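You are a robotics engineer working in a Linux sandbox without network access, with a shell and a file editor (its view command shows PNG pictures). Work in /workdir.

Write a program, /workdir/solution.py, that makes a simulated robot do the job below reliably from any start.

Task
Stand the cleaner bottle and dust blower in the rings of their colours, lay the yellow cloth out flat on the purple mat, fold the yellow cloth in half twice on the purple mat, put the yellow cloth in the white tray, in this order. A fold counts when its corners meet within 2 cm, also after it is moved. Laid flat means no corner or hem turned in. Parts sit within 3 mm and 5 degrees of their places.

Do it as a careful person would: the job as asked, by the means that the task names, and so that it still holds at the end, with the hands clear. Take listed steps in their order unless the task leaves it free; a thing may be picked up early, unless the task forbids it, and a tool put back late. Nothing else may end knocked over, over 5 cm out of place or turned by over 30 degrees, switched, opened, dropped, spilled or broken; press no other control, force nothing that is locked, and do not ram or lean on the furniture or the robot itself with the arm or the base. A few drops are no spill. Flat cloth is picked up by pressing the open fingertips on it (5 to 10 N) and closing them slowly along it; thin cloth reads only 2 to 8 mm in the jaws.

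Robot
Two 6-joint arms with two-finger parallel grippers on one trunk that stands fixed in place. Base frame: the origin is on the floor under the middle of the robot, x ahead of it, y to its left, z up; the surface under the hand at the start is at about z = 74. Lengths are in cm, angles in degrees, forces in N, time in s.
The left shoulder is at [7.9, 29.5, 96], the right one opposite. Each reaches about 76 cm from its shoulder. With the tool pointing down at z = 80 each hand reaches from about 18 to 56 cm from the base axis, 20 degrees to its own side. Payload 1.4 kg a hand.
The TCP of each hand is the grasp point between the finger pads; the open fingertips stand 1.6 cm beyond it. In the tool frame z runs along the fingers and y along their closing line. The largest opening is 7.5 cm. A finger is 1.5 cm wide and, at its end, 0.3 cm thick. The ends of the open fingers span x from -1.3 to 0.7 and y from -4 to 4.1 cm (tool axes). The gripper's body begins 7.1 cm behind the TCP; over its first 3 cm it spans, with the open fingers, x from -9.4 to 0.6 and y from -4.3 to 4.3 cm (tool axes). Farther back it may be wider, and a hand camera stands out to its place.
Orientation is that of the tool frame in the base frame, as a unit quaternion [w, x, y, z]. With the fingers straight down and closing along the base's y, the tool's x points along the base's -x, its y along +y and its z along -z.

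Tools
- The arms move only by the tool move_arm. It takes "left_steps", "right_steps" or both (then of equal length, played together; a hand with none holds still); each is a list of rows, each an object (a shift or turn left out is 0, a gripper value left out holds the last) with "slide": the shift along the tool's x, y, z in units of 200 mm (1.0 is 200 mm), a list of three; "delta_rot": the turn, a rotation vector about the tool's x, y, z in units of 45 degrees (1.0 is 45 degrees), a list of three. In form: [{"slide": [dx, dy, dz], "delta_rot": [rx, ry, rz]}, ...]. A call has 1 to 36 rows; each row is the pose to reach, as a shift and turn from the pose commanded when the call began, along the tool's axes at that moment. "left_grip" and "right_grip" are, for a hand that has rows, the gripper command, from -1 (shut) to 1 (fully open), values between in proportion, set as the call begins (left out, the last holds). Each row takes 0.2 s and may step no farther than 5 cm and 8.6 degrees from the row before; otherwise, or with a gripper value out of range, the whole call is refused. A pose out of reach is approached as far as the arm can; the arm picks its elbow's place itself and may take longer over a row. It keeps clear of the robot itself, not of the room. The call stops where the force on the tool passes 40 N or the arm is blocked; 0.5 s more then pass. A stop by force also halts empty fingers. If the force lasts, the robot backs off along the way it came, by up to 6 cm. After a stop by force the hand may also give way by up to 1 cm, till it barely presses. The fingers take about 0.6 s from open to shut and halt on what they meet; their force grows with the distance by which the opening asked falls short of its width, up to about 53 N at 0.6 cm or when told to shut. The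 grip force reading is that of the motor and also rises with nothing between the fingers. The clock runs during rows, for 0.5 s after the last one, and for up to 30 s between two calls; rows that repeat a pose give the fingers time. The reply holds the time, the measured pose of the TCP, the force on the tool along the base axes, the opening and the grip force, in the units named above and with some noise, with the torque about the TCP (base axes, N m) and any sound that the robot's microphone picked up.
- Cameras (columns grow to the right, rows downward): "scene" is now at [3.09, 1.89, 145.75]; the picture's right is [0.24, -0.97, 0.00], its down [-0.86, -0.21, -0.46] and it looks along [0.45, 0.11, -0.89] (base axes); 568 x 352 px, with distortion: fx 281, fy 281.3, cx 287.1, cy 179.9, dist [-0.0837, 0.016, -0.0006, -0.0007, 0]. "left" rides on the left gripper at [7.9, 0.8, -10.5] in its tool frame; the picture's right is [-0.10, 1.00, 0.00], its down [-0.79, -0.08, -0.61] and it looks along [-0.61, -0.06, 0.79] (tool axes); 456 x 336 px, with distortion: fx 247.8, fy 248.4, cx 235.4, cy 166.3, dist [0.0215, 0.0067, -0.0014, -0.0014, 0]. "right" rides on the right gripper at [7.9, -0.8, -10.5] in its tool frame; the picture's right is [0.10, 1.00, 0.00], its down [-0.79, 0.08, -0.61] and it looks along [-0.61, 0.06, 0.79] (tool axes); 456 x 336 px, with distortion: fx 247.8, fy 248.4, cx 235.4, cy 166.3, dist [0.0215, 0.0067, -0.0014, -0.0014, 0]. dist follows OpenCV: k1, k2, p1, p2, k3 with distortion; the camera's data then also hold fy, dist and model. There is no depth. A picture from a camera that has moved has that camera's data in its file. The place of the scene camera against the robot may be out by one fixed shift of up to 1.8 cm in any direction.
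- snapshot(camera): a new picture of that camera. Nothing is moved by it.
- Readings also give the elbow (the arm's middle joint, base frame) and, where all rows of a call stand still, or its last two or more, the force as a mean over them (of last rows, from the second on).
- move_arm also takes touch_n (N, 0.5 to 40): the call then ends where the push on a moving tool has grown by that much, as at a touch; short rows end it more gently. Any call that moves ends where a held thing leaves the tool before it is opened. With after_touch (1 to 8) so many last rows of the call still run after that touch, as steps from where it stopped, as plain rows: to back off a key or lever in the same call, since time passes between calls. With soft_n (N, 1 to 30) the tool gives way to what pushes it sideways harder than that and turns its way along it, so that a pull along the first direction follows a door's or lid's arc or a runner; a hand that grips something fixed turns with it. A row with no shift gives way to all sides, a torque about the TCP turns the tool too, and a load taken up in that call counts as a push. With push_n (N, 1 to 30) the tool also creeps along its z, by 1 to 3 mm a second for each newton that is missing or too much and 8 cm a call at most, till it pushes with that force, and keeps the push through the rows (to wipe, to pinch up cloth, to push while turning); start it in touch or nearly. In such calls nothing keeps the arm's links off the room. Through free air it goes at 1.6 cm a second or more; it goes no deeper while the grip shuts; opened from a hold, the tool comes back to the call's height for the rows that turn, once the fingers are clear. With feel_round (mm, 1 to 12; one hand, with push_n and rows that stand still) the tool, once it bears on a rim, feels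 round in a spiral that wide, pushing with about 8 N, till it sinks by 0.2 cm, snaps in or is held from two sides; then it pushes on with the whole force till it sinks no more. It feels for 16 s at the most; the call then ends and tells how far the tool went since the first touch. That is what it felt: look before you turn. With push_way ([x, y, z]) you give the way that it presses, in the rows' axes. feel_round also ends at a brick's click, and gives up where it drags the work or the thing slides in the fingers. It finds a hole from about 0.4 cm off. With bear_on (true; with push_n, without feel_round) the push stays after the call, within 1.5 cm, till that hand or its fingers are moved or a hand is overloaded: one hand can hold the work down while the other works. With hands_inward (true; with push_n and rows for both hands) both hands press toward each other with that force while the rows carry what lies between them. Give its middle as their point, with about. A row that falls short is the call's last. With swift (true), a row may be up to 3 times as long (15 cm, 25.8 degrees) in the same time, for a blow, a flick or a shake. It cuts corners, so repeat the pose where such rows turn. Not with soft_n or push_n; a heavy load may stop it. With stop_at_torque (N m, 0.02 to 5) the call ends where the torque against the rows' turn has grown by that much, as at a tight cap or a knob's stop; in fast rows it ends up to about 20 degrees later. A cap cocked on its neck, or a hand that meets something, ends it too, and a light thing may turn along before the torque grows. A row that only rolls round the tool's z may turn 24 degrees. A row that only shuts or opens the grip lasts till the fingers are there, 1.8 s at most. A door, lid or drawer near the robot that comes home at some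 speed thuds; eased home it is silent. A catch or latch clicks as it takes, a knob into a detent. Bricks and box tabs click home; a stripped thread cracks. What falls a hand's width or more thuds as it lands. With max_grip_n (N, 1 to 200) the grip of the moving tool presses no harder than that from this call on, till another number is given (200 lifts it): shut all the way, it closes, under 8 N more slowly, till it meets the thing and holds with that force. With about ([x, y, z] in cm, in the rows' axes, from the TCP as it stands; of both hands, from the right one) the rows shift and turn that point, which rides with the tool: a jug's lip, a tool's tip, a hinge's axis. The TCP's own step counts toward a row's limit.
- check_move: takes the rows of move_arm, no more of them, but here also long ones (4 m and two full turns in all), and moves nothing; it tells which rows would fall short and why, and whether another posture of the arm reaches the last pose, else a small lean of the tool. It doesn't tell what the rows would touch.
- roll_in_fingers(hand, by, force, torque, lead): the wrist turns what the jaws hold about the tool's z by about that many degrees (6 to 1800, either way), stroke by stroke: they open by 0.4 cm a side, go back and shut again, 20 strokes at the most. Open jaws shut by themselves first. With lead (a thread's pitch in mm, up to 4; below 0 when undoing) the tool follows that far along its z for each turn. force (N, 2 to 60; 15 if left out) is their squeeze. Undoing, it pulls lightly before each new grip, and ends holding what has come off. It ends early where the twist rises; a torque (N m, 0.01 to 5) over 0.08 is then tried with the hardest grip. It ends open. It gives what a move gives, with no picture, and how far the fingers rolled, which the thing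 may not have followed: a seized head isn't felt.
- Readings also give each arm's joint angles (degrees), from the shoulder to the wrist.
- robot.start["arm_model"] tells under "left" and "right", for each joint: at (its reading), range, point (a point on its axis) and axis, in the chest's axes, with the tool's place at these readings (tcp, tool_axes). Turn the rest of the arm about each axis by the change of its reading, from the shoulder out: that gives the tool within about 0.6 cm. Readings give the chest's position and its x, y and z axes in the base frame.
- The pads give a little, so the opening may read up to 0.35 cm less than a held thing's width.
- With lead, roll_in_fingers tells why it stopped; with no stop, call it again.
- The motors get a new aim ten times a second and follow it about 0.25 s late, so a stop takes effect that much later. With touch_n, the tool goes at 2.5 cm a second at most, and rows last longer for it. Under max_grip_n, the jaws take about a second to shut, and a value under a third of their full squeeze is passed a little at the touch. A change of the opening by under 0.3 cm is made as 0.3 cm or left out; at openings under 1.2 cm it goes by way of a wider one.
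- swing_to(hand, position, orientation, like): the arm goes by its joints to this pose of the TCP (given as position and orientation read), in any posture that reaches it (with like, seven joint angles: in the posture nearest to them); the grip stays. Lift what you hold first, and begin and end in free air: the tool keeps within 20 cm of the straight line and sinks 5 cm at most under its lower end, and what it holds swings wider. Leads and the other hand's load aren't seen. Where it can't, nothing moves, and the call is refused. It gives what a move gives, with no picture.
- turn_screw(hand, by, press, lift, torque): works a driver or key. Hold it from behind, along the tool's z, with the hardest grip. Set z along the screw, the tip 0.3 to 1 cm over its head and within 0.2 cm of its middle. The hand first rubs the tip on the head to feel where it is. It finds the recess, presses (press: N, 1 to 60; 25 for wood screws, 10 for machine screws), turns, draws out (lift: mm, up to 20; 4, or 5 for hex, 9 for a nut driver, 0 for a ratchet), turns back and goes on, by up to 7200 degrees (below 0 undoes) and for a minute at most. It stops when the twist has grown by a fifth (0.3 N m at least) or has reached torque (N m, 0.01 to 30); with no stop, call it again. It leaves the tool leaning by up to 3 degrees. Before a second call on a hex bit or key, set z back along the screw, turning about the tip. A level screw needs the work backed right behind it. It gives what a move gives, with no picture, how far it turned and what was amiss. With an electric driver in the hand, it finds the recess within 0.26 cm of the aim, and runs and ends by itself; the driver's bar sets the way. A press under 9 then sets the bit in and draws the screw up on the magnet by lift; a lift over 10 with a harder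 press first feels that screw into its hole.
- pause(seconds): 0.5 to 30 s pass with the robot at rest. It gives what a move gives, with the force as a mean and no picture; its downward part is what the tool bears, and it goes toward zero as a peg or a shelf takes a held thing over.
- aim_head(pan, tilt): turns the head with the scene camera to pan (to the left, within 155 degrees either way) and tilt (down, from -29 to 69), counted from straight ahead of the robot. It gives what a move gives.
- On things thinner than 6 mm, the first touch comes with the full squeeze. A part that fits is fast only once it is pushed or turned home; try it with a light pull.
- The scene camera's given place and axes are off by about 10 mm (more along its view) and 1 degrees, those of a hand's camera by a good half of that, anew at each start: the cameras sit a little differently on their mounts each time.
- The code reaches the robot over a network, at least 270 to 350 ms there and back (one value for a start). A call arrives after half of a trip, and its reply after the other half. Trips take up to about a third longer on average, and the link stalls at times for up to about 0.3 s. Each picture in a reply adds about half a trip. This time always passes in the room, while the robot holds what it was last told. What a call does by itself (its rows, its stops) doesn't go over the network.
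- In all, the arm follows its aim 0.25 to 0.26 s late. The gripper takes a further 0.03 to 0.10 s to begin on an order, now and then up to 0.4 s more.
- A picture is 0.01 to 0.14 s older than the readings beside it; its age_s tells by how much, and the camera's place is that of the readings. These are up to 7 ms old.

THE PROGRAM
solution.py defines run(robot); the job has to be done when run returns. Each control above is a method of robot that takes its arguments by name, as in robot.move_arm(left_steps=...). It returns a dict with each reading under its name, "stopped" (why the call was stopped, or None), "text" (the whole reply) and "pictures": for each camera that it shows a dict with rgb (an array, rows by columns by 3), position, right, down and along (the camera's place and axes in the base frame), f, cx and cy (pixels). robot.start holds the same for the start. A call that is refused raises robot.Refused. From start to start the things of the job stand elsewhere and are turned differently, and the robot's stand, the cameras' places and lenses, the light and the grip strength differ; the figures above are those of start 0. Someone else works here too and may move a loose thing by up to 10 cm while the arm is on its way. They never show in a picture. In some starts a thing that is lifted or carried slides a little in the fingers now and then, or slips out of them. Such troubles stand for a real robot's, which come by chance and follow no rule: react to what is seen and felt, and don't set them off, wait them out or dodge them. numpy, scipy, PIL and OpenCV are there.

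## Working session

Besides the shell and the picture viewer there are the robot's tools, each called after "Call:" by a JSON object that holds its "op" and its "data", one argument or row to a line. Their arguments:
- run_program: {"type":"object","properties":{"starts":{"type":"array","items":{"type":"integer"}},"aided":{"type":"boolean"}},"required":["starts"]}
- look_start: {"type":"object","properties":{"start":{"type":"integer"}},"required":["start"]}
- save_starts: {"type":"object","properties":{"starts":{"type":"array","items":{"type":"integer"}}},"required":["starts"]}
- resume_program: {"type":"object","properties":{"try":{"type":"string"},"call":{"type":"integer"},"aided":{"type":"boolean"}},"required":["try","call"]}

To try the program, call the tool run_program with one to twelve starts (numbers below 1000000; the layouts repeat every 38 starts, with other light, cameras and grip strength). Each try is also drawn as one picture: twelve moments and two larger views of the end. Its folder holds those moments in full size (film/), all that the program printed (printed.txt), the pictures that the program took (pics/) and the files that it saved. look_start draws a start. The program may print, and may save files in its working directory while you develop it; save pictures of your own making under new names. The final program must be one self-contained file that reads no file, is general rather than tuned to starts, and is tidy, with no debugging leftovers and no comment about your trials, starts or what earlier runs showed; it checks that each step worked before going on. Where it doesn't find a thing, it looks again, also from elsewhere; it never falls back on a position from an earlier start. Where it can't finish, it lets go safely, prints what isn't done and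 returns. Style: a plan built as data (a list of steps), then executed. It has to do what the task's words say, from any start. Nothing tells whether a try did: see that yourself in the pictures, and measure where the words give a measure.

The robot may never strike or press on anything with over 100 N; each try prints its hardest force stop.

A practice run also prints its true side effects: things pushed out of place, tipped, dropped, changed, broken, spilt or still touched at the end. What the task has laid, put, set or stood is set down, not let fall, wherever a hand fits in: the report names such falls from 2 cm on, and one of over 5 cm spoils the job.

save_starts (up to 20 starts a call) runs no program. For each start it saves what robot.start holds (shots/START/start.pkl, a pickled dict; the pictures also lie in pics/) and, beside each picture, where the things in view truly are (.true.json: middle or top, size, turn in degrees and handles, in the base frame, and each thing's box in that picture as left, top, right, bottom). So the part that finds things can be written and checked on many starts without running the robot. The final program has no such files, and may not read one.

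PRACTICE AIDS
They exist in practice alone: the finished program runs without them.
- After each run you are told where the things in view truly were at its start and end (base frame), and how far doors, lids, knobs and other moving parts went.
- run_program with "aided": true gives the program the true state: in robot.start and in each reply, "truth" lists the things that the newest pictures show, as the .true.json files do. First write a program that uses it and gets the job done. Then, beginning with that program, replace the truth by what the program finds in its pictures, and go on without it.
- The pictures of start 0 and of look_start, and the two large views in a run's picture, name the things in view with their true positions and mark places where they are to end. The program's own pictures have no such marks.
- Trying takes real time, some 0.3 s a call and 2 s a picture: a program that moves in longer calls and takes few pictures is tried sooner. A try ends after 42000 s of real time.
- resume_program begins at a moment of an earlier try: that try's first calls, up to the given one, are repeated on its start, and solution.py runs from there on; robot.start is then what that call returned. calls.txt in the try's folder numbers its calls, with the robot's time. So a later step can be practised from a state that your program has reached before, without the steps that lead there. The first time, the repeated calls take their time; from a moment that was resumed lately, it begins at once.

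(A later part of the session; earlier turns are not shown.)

```bash
cd /workdir && cat dev/b.sh && cat dev/e106.py && wc -l dev/hooks.py dev/x.py dev/y.py && cat dev/y.py
```

```text
#!/bin/bash
cd /workdir; cat src/*.py dev/hooks.py dev/x.py dev/y.py ${2:+dev/$2.py} dev/$1.py > solution.py; python -m py_compile solution.py && echo built
def _saved(name):
    def f(s, r, *a): save_state(s.worker, '%s%d' % (name, len(LOG)))
    return f
after(Folder, 'fold_once', _saved('strip')); after(Folder, 'fold_twice', _saved('packet'))
after(Spreader, 'lay_roughly', lambda s, r: TAG.__setitem__(0, 'rough'))
after(Spreader, 'trail', lambda s, r: TAG.__setitem__(0, 'trail'))
after(Spreader, 'lay', lambda s, r, *a: TAG.__setitem__(0, 'zed'))
after(Spreader, 'stretch', lambda s, r, *a: TAG.__setitem__(0, 'stretched'))
after(Spreader, 'smooth', lambda s, r, *a: TAG.__setitem__(0, 'smoothed'))
_spread = Spreader.spread
def spread(s):
    try: _spread(s)
    except Trouble: s.is_flat(s.survey_bench()); raise
Spreader.spread = spread
run = guarded(whole)

CAP = [5500, 4700]; T0 = time.monotonic(); AGAIN = [True]
def wall(): return time.monotonic() - T0
def _cap(s, *a):
    if isinstance(s, Spreader) and wall() > CAP[0] - 600: raise Trouble('time cap')
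before(Spreader, 'open_out', _cap); before(Spreader, 'trail', _cap)
def _cap1(s, *a):
    if wall() > CAP[0] - 350: raise Trouble('time cap')
before(Spreader, 'lay_by_hem', _cap1)
def _cap2(s, *a):
    if wall() > CAP[0]: raise Trouble('time cap')
before(Spreader, 'mend', _cap2)
def _cap3(s, *a):
    if wall() > CAP[0] + 600: raise Trouble('time cap')
before(Folder, 'slide_upper', _cap3)
def _again(s):
    dbg('== ATTEMPT t=%.0f wall %.0f used %.2f' % (now(), wall(), s.rig.time_used))
    if wall() > CAP[1]: raise Trouble('time cap')
before(Spreader, 'spread', _again)
_check = Folder.check_corners
def check_corners(s, quad, top, leeway):
    ok = False
    try: _check(s, quad, top, leeway); ok = True
    finally: dbg('== %s %s seen %.2f sides %s skew %.2f t=%.0f' % ('TRAY' if leeway > 1 else 'FOLD', 'ok' if ok else 'BAD', SEEN[0], quad.sides.round(1), s.skew, now()))
    if leeway > 1 and AGAIN[0] and wall() < CAP[1] - 300: raise Setback('again')
Folder.check_corners = check_corners
_carry2 = Folder.carry
def carry(s, ways, **k):
    f = sys._getframe(1); had = list(PEEKS)
    PEEKS.clear()
    try: _carry2(s, ways, **k)
    finally: PEEKS.extend(had)
    if f.f_code.co_name == 'fold' and had and f.f_locals['tilt'] and k['hold'] == 1:
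        dbg('   apart told %.2f is %.2f' % (length(s.place_of('left') - s.place_of('right')), length((s.fingertips('left') - s.fingertips('right'))[:2])), hands_text(s))
        peek('carried'); packet('carried', bearing(f.f_locals['way']))
Folder.carry = carry
   92 dev/hooks.py
  101 dev/x.py
   76 dev/y.py
  269 total
def corners_now(d, tag='c'):
    peek(tag); return true_cloth()[0]
IDX = {}
def hands_text(d): return ' '.join('%s %s gap %.2f' % (h, (d.fingertips(h) - UP * d.worker.table).round(2), d.arms[h].gap) for h in HANDS)
def name_corners(d):
    C = d.on_bench(true_cloth()[0]); m = C.mean(0)
    for k, p in enumerate(C): IDX['TB'[int(p[0] > m[0])] + 'RL'[int(p[1] > m[1])]] = k
    dbg('corners', IDX)
def layers(tag):
    C = true_cloth()[0]
    if C is None or len(IDX) < 4: return
    P = {n: C[k, :2] for n, k in IDX.items()}; left = unit(P['BL'] - P['BR']); A = np.c_[-left_of(left), left]
    dbg('>> %s L %s R %s lens T %.1f B %.1f z %s' % (tag, (P['TL'] - P['BL']) @ A, (P['TR'] - P['BR']) @ A, length(P['TL'] - P['TR']), length(P['BL'] - P['BR']), C[[IDX[n] for n in ('TL', 'BL', 'TR', 'BR')], 2]))
    return P, A
def packet(tag, way):
    C = true_cloth()[0]
    if C is None or len(IDX) < 4: return
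    C = C[[IDX[n] for n in ('TL', 'BL', 'BR', 'TR')]]; Q = (C - C[0] * [1, 1, 0]) @ turn([0, 0, way]) * [-1, 1, 1]
    dbg('>> %s max %.2f' % (tag, length(C[:, None] - C).max()), ' '.join('(%.1f %.1f %.1f)' % tuple(p) for p in Q))
def _middle(s, r, hand, place, inward, axes):
    C = true_cloth()[0]; t = ''
    if C is not None:
        K = C[np.argsort((C[:, :2] - place) @ inward)]; K = K[:2] if length(K[0] - K[3]) > 34 and abs((K[0] - K[3])[:2] @ inward) > 20 else K
        t = 'true along %.2f' % ((K[:, :2].mean(0) - place) @ left_of(inward))
    dbg('   middle', hand, 'along %.2f in %.2f' % ((r - place) @ left_of(inward), (r - place) @ inward), t)
after(Folder, 'middle_of', _middle)
_lying2 = Folder.lying
def lying(s, way, depth, width, leeway, what):
    try: return _lying2(s, way, depth, width, leeway, what)
    finally:
        if what == 'flat' and true_cloth()[0] is not None: name_corners(s)
        elif what == 'folded': layers('strip')
        elif what == 'folded twice': packet('PACKET', s.survey.mat_yaw + SECOND_WAY)
Folder.lying = lying
after(Folder, 'lying_in_tray', lambda s, r: packet('TRAY', s.worker.tray[1] + 90))
def _pressed(s, r, points, axes, *a):
    if isinstance(s, Folder): dbg('   pressed', *['%s off %s h %.2f' % (h, (s.fingertips(h)[:2] - p) @ axes[h][:2, :2], s.height(h)) for h, p in points.items()])
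after(Draper, 'press', _pressed)
def _heels(s, hand, point, axes, *a):
    f = sys._getframe(2).f_locals
    if 'edge' in f: dbg('   hem miss %.2f' % f['edge'], 'PUSH' if a[1:] else '')
before(Folder, 'press_heels', _heels)
def _notch(s, r, camera='scene', *a):
    f = sys._getframe(2).f_locals
    if 'heel' in f:
        try: dbg('   notch %.2f sides' % (r.edge_offset(f['heel'][:2] + 3 * f['inward'], f['inward'], 5, 1.5, 0) + 3), np.array([r.edge_offset(f['heel'][:2] + k * left_of(f['inward']), f['inward'], 3) for k in (4.5, -4.5)]))
        except Setback: pass
after(Folder, 'sheet', _notch)
def _ridge(s, r, hands, openings, *a):
    if PEEKS and sys._getframe(2).f_code.co_name == 'pinch_ridge': dbg('   shut', hands_text(s))
after(Folder, 'gather', _ridge)
SEEN = [0]
def _looked(s, r, hand, quad, k, *a):
    SEEN[0] = length(r).min(initial=9); dbg('   corner', hand, k, r[length(r).argmin()] if len(r) else None, '%.2f' % SEEN[0])
after(Folder, 'look_at_corner', _looked)
after(Folder, 'side_miss', lambda s, r, q: dbg('   side miss %.2f' % r))
def _carried(s, r, ways, **k):
    if not (isinstance(s, Folder) and PEEKS): return
    caller = sys._getframe(2).f_code.co_name
    if caller == 'fold':
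        f = sys._getframe(2).f_locals; peek('carried')
        if f['tilt']: packet('carried', bearing(f['way']))
        else: layers('carried')
        dbg('     ', hands_text(s))
    else: peek('drawn'); packet('drawn', s.worker.tray[1] + 90)
after(Draper, 'carry', _carried)
def _scooped(s, r):
    if PEEKS: peek('scooped', 'left'); packet('scooped', bearing(r[0]))
after(Folder, 'scoop', _scooped)
def _layers(s, h):
    dbg('   layers', h, 'gap', s.arms[h].gap, 'h %.2f' % s.height(h))
    if PEEKS: peek('layers', h); layers('pinched ' + h)
after(Folder, 'pinch_ridge', lambda s, r, *a: [_layers(s, h) for h in HANDS])
def _held(s, ahead, end, way, run_up, tilt):
    if PEEKS and not tilt: peek('pinched', 'left'); peek('pinched', 'right'); dbg('   held', *[ends_text(s, h, ahead) for h in HANDS])
before(Folder, 'fold', _held)
```

```bash
cd /workdir && cat src/50_sheet.py && sed -n 1,145p src/20_rig.py
```

```text
# ---------------------------------------------------------------- the cloth in a picture

SIDE = 35.4
DIAGONAL = SIDE * math.sqrt(2)
INSET = 2.1             # from a hem to the middle of a pinch whose ridge crosses it


def own_fingers(view):
    """Mask of what a hand's own fingers and body hide from its camera."""
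    mask = np.zeros(view.hue.shape, np.uint8)
    if view.name in HANDS:
        finger = np.array([(x, view.gap / 2 + y, z) for z, xs, ys in ((TIP, (-0.8, 0.7), (0, 0.4)), (-7, (-9.4, 0.7), (0, 2.4)))
                           for x in xs for y in ys])
        body = np.array([(x, y, z) for x in (-9.4, 0.7) for y in (-6.2, 6.2) for z in (-6.8, -9)])
        for part in (finger, finger * [1, -1, 1], body):
            pixels = view.project(view.hand_pose[0] + part @ view.hand_pose[1].T)
            cv2.fillConvexPoly(mask, cv2.convexHull(np.clip(pixels, -2000, 2000).astype(np.int32)), 1)
    return cv2.dilate(mask, np.ones((13, 13)))


class Sheet:
    """The outline of the cloth on the table, anticlockwise, as one picture shows it."""

    SPACING = 0.25

    def __init__(self, view, survey, height=0.2):
        pixels = np.argwhere(view.colour("yellow"))[:, ::-1]
        x, y = survey.to_mat(view.on_plane(pixels, survey.table)).T
        mask = np.zeros(view.hue.shape, np.uint8)
        mask[pixels[:, 1], pixels[:, 0]] = (np.abs(x) < MAT[0] / 2 + 0.5) & (np.abs(y) < 53)
        patches = outlines(cv2.morphologyEx(mask, cv2.MORPH_OPEN, np.ones((3, 3))), 150)
        if not patches:
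            raise Setback("the yellow cloth is not in sight")
        patches.sort(key=lambda outline: -cv2.contourArea(outline.astype(np.float32)))
        patches = [self.traced(view, pixels, survey.table + height) for pixels in patches]
        self.points, self.sure = patches[0][:, :2], patches[0][:, 2] > 0.99
        self.share = cv2.contourArea(self.points.astype(np.float32)) / SIDE ** 2
        self.borders = np.vstack([np.c_[rows[:, :2], -outward(rows[:, :2])][rows[:, 2] > 0.99] for rows in patches])

    def traced(self, view, pixels, z):
        """Evenly spaced points of an outline, with whether each is a true edge."""
        normals = outward(pixels, 2)
        pixels = steepest(view.smooth @ np.float32([0.5, 0.5, -1]), pixels, -normals, 2)[0]
        sure = view.shows(pixels, 4) & (sample(own_fingers(view), pixels) == 0)
        rows = np.c_[view.on_plane(pixels, z)[:, :2].clip(-150, 150), sure]
        if cv2.contourArea(rows[:, :2].astype(np.float32), True) < 0:
            rows = rows[::-1]
        along = np.cumsum(length(rows[:, :2] - np.roll(rows[:, :2], 1, 0)))
        return np.array([np.interp(np.arange(0, along[-1], self.SPACING), along, column, period=along[-1]) for column in rows.T]).T

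    def extreme(self, way):
        """Index of the point that lies farthest along a way."""
        return (self.points @ way).argmax()

    def tip_near(self, place, way):
        """The point that stands out farthest along a way near a place, or that place if none is to be seen."""
        close = (length(self.points - place) < 5) & self.sure
        index = np.where(close, self.points @ way, -np.inf).argmax()
        return self.points[index] if close[np.arange(index - 2, index + 3) % len(close)].all() else place

    def inner_points(self):
        """Points inside of the outline, the farthest from it first."""
        points, contour = self.points.mean(0) + grid(18, 2), self.points.astype(np.float32)
        depths = np.array([cv2.pointPolygonTest(contour, point.tolist(), True) for point in points])
        return points[np.argsort(-depths)[:(depths > 2).sum()]]

    def side_grip(self, index, other_end, side, least):
        """Where to pinch the side that leaves a hem's end, beyond what is turned in there, and how far that is from the hem."""
        tip, out = self.points[index], unit(self.points[index] - other_end)
        depths, widths = ((self.points[(index + side * np.arange(90)) % len(self.points)] - tip) @ np.c_[side * left_of(out), out]).T
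        margins = least + np.array([0, 1.6, 3.2])
        before, width, beyond = (np.interp(margins + step, np.maximum.accumulate(depths), widths) for step in (-2, 0, 2))
        best = np.maximum(beyond - before, 1.2).argmin()
        return tip + margins[best] * side * left_of(out) + (width[best] - INSET) * out, margins[best]

    def hems(self, index, span=4.0):
        """The directions in which the outline leaves one of its points."""
        steps = round(span / self.SPACING)
        return [unit(self.points[(index + way * steps) % len(self.points)] - self.points[index]) for way in (1, -1)]

    def corner(self, index, span=4.0):
        """A point of the outline, the way into the cloth from it and its inner angle."""
        ahead, back = self.hems(index, span)
        angle = (bearing(back) - bearing(ahead)) % 360
        return self.points[index], heading(bearing(ahead) + angle / 2), angle

    def tips(self):
        """Indices of the points that stand out, the sharpest first."""
        found = []
        for index in sorted({self.extreme(heading(way)) for way in range(0, 360, 15)}, key=lambda k: max(self.corner(k)[2], 60)):
            if self.sure[index] and all(length(self.points[index] - self.points[known]) > 3 for known in found):
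                found.append(index)
        return found

    def bulge(self, first, last):
        """How far the outline from one point on to another strays from their chord."""
        points = self.points[np.arange(first, first + (last - first) % len(self.points) + 1) % len(self.points)]
        return np.abs((points - points[0]) @ left_of(unit(points[-1] - points[0]))).max()

    def edge_offset(self, place, inward, reach, span=1.6, straight=0.8):
        """How far inward of a place the edge runs that has the cloth on that side; not a number if none is seen."""
        across, along = ((self.borders[:, :2] - place) @ np.c_[inward, left_of(inward)]).T
        near = (np.abs(across) < reach) & (np.abs(along) < span) & (self.borders[:, 2:4] @ inward > straight)
        return np.median(across[near]) if near.sum() > 3 else math.nan


class Quad:
    """The four straight edges that fit an outline best."""

    def __init__(self, sheet, yaw):
        box = cv2.boxPoints(cv2.minAreaRect(sheet.points.astype(np.float32)))
        yaw += wrap(bearing(box[1] - box[0]) - yaw, 90)
        indices = [sheet.extreme(heading(yaw + way)) for way in (-135, -45, 45, 135)]
        self.tips = tips = sheet.points[indices]
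        self.angles = np.array([sheet.corner(index, 3)[2] for index in indices])
        normals, offsets = [], []
        for a, b in zip(tips, np.roll(tips, -1, 0)):
            along, across = ((sheet.points - a) @ np.c_[unit(b - a), left_of(unit(b - a))]).T
            points = np.vstack([a, b, sheet.points[(np.abs(across) < 2.5) & (along > 1) & (along < length(b - a) - 1)]])
            line = cv2.fitLine(points.astype(np.float32), cv2.DIST_L1, 0, 0.01, 0.01).ravel().astype(float)
            normals.append(left_of(line[:2]) * np.sign(line[:2] @ (b - a)))
            offsets.append(normals[-1] @ line[2:])
        normals, offsets = np.array(normals), np.array(offsets)
        # Anticlockwise from the near right corner; the sides are the right, far, left and near one.
        self.corners = np.array([np.linalg.lstsq(normals[[k - 1, k]], offsets[[k - 1, k]], rcond=None)[0] for k in range(4)])
        self.sides = length(np.roll(self.corners, -1, 0) - self.corners)
        self.middle = self.corners.mean(0)
        self.left = unit(self.corners[2:].sum(0) - self.corners[:2].sum(0))
        self.ahead = -left_of(self.left)
        self.ragged = np.abs((sheet.points @ normals.T - offsets).min(1)).max()
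        self.blunt = length(sheet.points - self.corners[:, None]).min(1)

    def hems(self, k):
        return unit(self.corners[[(k + 1) % 4, k - 1]] - self.corners[k])

    def measures(self, depth, width, leeway):
        """Whether its sides are as long as given."""
        return np.abs(self.sides - [depth, width, depth, width]).max() < leeway


def bare_hem(view, z, middle, way, ends):
    """How far the lower hem of a fold stands out at two places along it, or None; the upper hem shows as a dark line."""
    along, across = np.arange(-14, 14.1, 0.5), np.arange(-3, 8, 0.05)
    pixels = view.project(at(middle + along[:, None, None] * left_of(way) + across[:, None] * way, z))
    light = sample(view.rgb @ np.float32([0.5, 0.5, 0]), pixels) + 1
    yellow = sample(view.colour("yellow"), pixels) > 0.5
    seen = (yellow[:, :120].sum(1) > 10) & ~yellow[:, 0] & view.shows(pixels[:, 40]) & (sample(own_fingers(view), pixels[:, 70]) == 0)
    if seen.sum() < 20:
        raise Setback("the yellow cloth is not where it was seen")
    dips = 1 - light / cv2.morphologyEx(light, cv2.MORPH_CLOSE, np.ones((1, 15)))
    dips = np.array([np.roll(row, -first)[:100] for row, first in zip(dips[seen], yellow[seen].argmax(1))])
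    dips[:, :4] = 0
    dips = cv2.GaussianBlur(np.minimum(dips, 0.3), (9, 1), 2)
    lines = grid(3.5, 0.05) + 1
    at_along = lines.mean(1)[:, None] + np.diff(lines) * along[seen] / np.diff(ends)
    scores = dips[np.arange(len(dips)), np.clip(np.round(at_along / 0.05).astype(int), 0, 99)].mean(1)
    return lines[scores.argmax()] - 0.2 if scores.max() > 0.06 else None


def upper_layer(view, z, corner, hems):
    """Places, counted along both hems from the outline's corner, from which the top layer runs on; lower ones lie in its shade."""
    ticks = np.arange(-3, 11, 0.05)
    pixels = view.project(at(corner + ticks[:, None, None] * hems[0] + ticks[:, None] * hems[1], z))
    yellow = cv2.medianBlur(sample(view.colour("yellow"), pixels), 5) > 0.5
    if not yellow[:140, :140].any():
        raise Setback("the yellow cloth is not where it was seen")
    light = np.log(sample(view.rgb @ np.float32([0.5, 0.5, 0]), pixels) + 1)
    rises = [np.gradient(cv2.GaussianBlur(light, (0, 0), x, sigmaY=y), 0.05, axis=axis) for axis, (x, y) in enumerate(((6, 1.5), (1.5, 6)))]
    unbroken = cv2.blur(np.float32((np.maximum(*rises) > 0.24) | ~yellow), (70, 70), anchor=(0, 0)) < 0.028
    return 0.05 * (np.argwhere(unbroken) - np.argwhere(yellow[:140, :140]).min(0))


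# ---------------------------------------------------------------- the robot

# Balls (x, y, z, radius in the tool's frame) that cover a finger, from its inner face on, and the rest of the hand.
FINGER_BALLS = np.array([(0, 0.15, 1, 0.6), (-1, 0.7, -2, 1.4), (-1, 1, -5.5, 1.5), (-4, 1, -5.5, 1.5), (-8, 1, -7, 1.5)])
HAND_BALLS = np.array([(-4.4, 0, -12, 4.6), (-4.4, 0, -17, 4.5), (8, 0, -11, 2.4)])
LIMB_RADII = (7.0, 5.5, 4.5)
PATIENCE = (12000, 35000)       # the seconds, by the robot's clock and by the real one, after which nothing is begun anew


def hand_balls(opening=JAWS):
    finger = FINGER_BALLS + [0, opening / 2, 0, 0]
    return np.vstack([finger, finger * [1, -1, 1, 1], HAND_BALLS])


def room_between(a, b):
    """The least distance between two sets of balls."""
    return (length(a[:, None, :3] - b[:, :3]) - a[:, 3:] - b[:, 3]).min()


class Arm:
    """One arm: its linkage, its calibration and the pose that it was last told."""

    def __init__(self, hand, start):
        self.hand = hand
        self.linkage = Linkage(start["arm_model"][hand], np.array(start["chest position"], float))
        self.offsets = np.zeros(6)
        self.take(start)
        self.told = self.read
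        self.adrift = False

    def take(self, reply):
        w, x, y, z = reply[self.hand + "_orientation"]
        self.read = np.array(reply[self.hand + "_position"], float), Rotation.from_quat([x, y, z, w]).as_matrix()
        self.joints = self.linkage.inverse(*self.read)
        self.gap = reply[self.hand + "_finger_gap"]
        self.force = np.array(reply.get(self.hand + "_mean force", reply[self.hand + "_ft_force"]), float)

    @property
    def pose(self):
        """Where the tool truly is."""
        return self.linkage.forward(self.joints + self.offsets)

    @property
    def goal(self):
        """Where the tool would truly be if it had followed its last command exactly."""
        return self.linkage.forward(self.linkage.inverse(*self.told) + self.offsets)

    def command_for(self, pose):
        q = self.linkage.inverse(*pose)
        if q[2] <= self.linkage.crook:
            return pose
        return self.linkage.forward(q - self.offsets)

    def slack(self, pose):
        return self.linkage.slack(self.linkage.inverse(*pose) - self.offsets)

    def bearing_to(self, point):
        return bearing(np.asarray(point)[:2] - self.linkage.base)

    def balls(self, pose):
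        """Balls that cover the whole arm when its tool has a pose."""
        joints, hand = self.linkage.chain(self.linkage.inverse(*pose))[0], hand_balls(4.5)
        limbs = [np.c_[np.linspace(a, b, 6), np.full(6, radius)] for a, b, radius in zip(joints, joints[1:], LIMB_RADII)]
        return np.vstack(limbs + [np.c_[pose[0] + hand[:, :3] @ pose[1].T, hand[:, 3]]])


def between(a, b, share):
    return a[0] + (b[0] - a[0]) * share, a[1] @ turn(turn_of(a[1].T @ b[1]) * share)


def shifted(pose, shift):
    return pose[0] + shift, pose[1]


def in_steps(starts, legs, step, twist=7.5):
    """Cuts the legs of a way into steps; a leg holds one pose for each hand."""
    rows = []
    for leg in legs:
        count = max(max(length(b[0] - a[0]) / step, length(turn_of(a[1].T @ b[1])) / twist) for a, b in zip(starts, leg))
        count = max(1, math.ceil(count))
        rows += [[between(a, b, (i + 1) / count) for a, b in zip(starts, leg)] for i in range(count)]
        starts = leg
    return rows


class Rig:
    """The robot, moved by true poses in the base frame."""

    def __init__(self, robot):
        self.robot = robot
        self.arms = {hand: Arm(hand, robot.start) for hand in HANDS}
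        self.clock, self.begun = 0.0, time.monotonic()

    @property
    def time_used(self):
        """The share of the time for the job that has passed."""
        return max(self.clock / PATIENCE[0], (time.monotonic() - self.begun) / PATIENCE[1])

    def call(self, name, **arguments):
        reply = getattr(self.robot, name)(**arguments)
        self.clock = reply.get("t", self.clock)
        if "left_position" in reply:
            for arm in self.arms.values():
                arm.take(reply)
        return reply

    def move(self, ways, step=3.5, hold=0, opening=None, exact=False, **options):
        """Moves the hands through their way points, step cm a row; says whether they got through.

        With exact, the command makes up for how far each hand now rests off its last command."""
        arms = [self.arms[hand] for hand in ways]
        ways = [way if isinstance(way, list) else [way] for way in ways.values()]
        if exact:
            ways = [[shifted(pose, np.clip(arm.goal[0] - arm.pose[0], -1, 1)) for pose in way] for arm, way in zip(arms, ways)]
        rows = in_steps([arm.goal for arm in arms], zip(*ways), step)
        rows = [[arm.command_for(pose) for arm, pose in zip(arms, row)] for row in rows + rows[-1:] * hold]
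        rows = in_steps([arm.told for arm in arms], rows, 4.9, 8.4)
        for first in range(0, len(rows), 36):
            part = rows[first:first + 36]
            arguments = dict(options)
            for arm, poses in zip(arms, zip(*part)):
                position, axes = arm.told
                arguments[arm.hand + "_steps"] = [{"slide": ((p - position) @ axes / 20).round(6).tolist(),
                                                   "delta_rot": (turn_of(axes.T @ a) / 45).round(6).tolist()} for p, a in poses]
                if opening is not None:
                    arguments[arm.hand + "_grip"] = 2 * opening / JAWS - 1
            reply = self.call("move_arm", **arguments)
            yielding = "push_n" in options or "soft_n" in options
            short = bool(reply["stopped"])
            for arm, pose in zip(arms, part[-1]):
                short |= not yielding and (length(arm.read[0] - pose[0]) > 2.5 or length(turn_of(arm.read[1].T @ pose[1])) > 8)
            for arm, pose in zip(arms, part[-1]):
                arm.told = arm.read if short or yielding or arm.adrift else pose
                arm.adrift = short or yielding
            if short:
                return False
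        return True

    def grip(self, hands, opening, **options):
        """Opens or shuts fingers with the hands at rest."""
        for hand in hands:
            options.update({hand + "_steps": [{}], hand + "_grip": 2 * opening / JAWS - 1})
        self.call("move_arm", **options)
```

```bash
cd /workdir && cat dev/h3.py | head -60; python dev/h3.py 2>&1 | tail -90
```

```text
import re,glob,sys
rows=[]
for b in sys.argv[1:]:
  for f in sorted(glob.glob(f'/workdir/runs/{b}_start*/dbg.txt')):
    cur=None; hems=''; share=None; fresh=False; t=0
    for l in open(f):
        m=re.search(r't=(\d+)',l)
        if m: t=int(m[1])
        if '   hems' in l: hems=l
        m=re.search(r'flat\? \w+ share (\S+)',l)
        if m:
            share=float(m[1])
            if cur: cur['seq']+=' %.2f'%share
        if '-- open_out' in l or '== END' in l:
            if cur: rows.append((cur['flaw'],'%s share %.2f %s -> %s %ds'%(cur['id'],cur['share'],cur['seq'],'HEAP' if 'open' in l else 'end',t-cur['t']))); cur=None
            fresh=True
        m=re.search(r'\[(\d+)\] -- lay \((\S+), (\S+), (\w+)',l)
        if m:
            if fresh and float(m[2])<0:
                fl=[float(a) for a,y0,y1 in re.findall(r'(\S+):\[\s*\S+\s+(\S+)\]-\[\s*\S+\s+(\S+)\]',hems) if float(y0)>float(y1)]
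                cur=dict(id=f.split('/')[-2].replace('_start','s')+':'+m[1],flaw=min(fl) if fl else 9,share=share,t=t,seq='m'+m[3])
            elif cur: cur['seq']+=' L'+m[2][0]+m[4][0]
            fresh=False
        m=re.search(r'== FLAT.*sides \[(.*?)\]',l)
        if m and cur: rows.append((cur['flaw'],'%s share %.2f %s -> FLAT min side %.1f %ds'%(cur['id'],cur['share'],cur['seq'],min(map(float,m[1].split())),t-cur['t']))); cur=None
for r in sorted(rows): print(*r)
```

```bash
cd /workdir && python dev/h3.py 151 152 153 2>&1 | cut -c1-130 | tail -70
```

```text
0.0 151s10:239 share 0.84 m8.00 0.82 0.93 0.99 -> FLAT min side 35.1 151s
0.0 151s12:193 share 0.81 m8.00 0.98 0.98 -> FLAT min side 32.8 98s
0.0 151s15:271 share 0.96 m8.00 0.98 0.97 -> end 100s
0.0 151s16:165 share 0.78 m8.00 1.00 -> FLAT min side 34.4 62s
0.0 151s1:202 share 0.77 m8.00 1.00 -> FLAT min side 34.0 63s
0.0 151s23:171 share 0.84 m8.00 1.00 -> FLAT min side 34.8 62s
0.0 151s2:173 share 0.85 m8.00 1.00 1.01 -> FLAT min side 35.2 107s
0.0 151s3:159 share 0.80 m8.00 1.00 -> FLAT min side 35.0 60s
0.0 151s5:247 share 0.85 m8.00 0.81 1.00 -> FLAT min side 34.2 101s
0.0 151s8:172 share 0.78 m8.00 1.00 1.00 -> FLAT min side 34.9 79s
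0.0 152s17:153 share 0.72 m8.00 0.98 1.01 -> FLAT min side 34.9 99s
0.0 152s18:168 share 0.85 m8.00 0.82 0.92 0.99 -> FLAT min side 34.8 135s
0.0 152s19:172 share 0.75 m8.00 0.79 0.87 0.96 0.99 -> FLAT min side 35.3 180s
0.0 152s24:215 share 0.81 m8.00 1.01 -> FLAT min side 35.1 61s
0.0 152s4:275 share 0.79 m8.00 0.80 0.87 0.95 1.00 -> FLAT min side 33.9 171s
0.0 152s6:159 share 0.61 m8.00 0.61 L-F 0.71 0.97 1.01 -> FLAT min side 35.2 238s
0.0 152s7:211 share 0.82 m8.00 0.84 0.91 0.96 0.99 -> FLAT min side 34.9 187s
0.0 153s26:212 share 0.87 m8.00 0.80 0.77 0.99 -> FLAT min side 33.9 148s
0.0 153s27:177 share 0.77 m8.00 0.77 0.88 0.96 0.99 -> FLAT min side 34.5 183s
0.0 153s31:185 share 0.91 m8.00 1.01 -> FLAT min side 34.4 61s
0.0 153s33:181 share 0.86 m8.00 0.61 0.62 1.01 -> FLAT min side 35.3 132s
0.0 153s33:432 share 0.84 m8.00 0.98 1.00 -> FLAT min side 35.2 95s
0.0 153s33:663 share 0.91 m8.00 0.74 L1F 0.78 0.96 1.00 -> FLAT min side 34.9 230s
0.0 153s34:165 share 0.92 m8.00 0.84 0.88 1.00 -> FLAT min side 34.9 153s
0.0 153s35:162 share 0.91 m8.00 0.93 1.01 -> FLAT min side 35.0 102s
0.1 152s11:204 share 0.78 m8.00 0.85 0.98 -> FLAT min side 33.0 99s
0.3 153s29:153 share 0.79 m8.00 0.98 1.00 -> FLAT min side 35.0 93s
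0.3 153s30:288 share 0.83 m8.00 0.67 0.73 1.00 -> FLAT min side 34.2 135s
0.4 151s21:225 share 0.89 m8.00 0.99 -> FLAT min side 33.5 65s
0.7 153s29:386 share 0.79 m8.00 0.98 0.99 1.00 1.00 -> FLAT min side 34.3 161s
0.7 153s36:235 share 0.68 m8.00 0.99 -> FLAT min side 33.8 65s
1.0 153s37:421 share 0.65 m8.00 0.98 0.99 0.98 -> FLAT min side 32.9 118s
1.2 153s32:427 share 0.76 m8.00 0.98 1.00 -> FLAT min side 32.9 100s
1.3 153s34:469 share 0.81 m9.60 0.51 -> HEAP 45s
1.4 153s27:543 share 0.78 m8.80 0.55 -> HEAP 46s
1.6 153s31:435 share 0.72 m8.00 0.75 L-F 0.36 -> HEAP 135s
1.7 153s36:499 share 0.80 m8.00 0.88 0.94 0.99 -> FLAT min side 34.4 139s
4.1 152s20:173 share 0.71 m8.00 0.83 0.90 0.99 -> FLAT min side 34.6 147s
```

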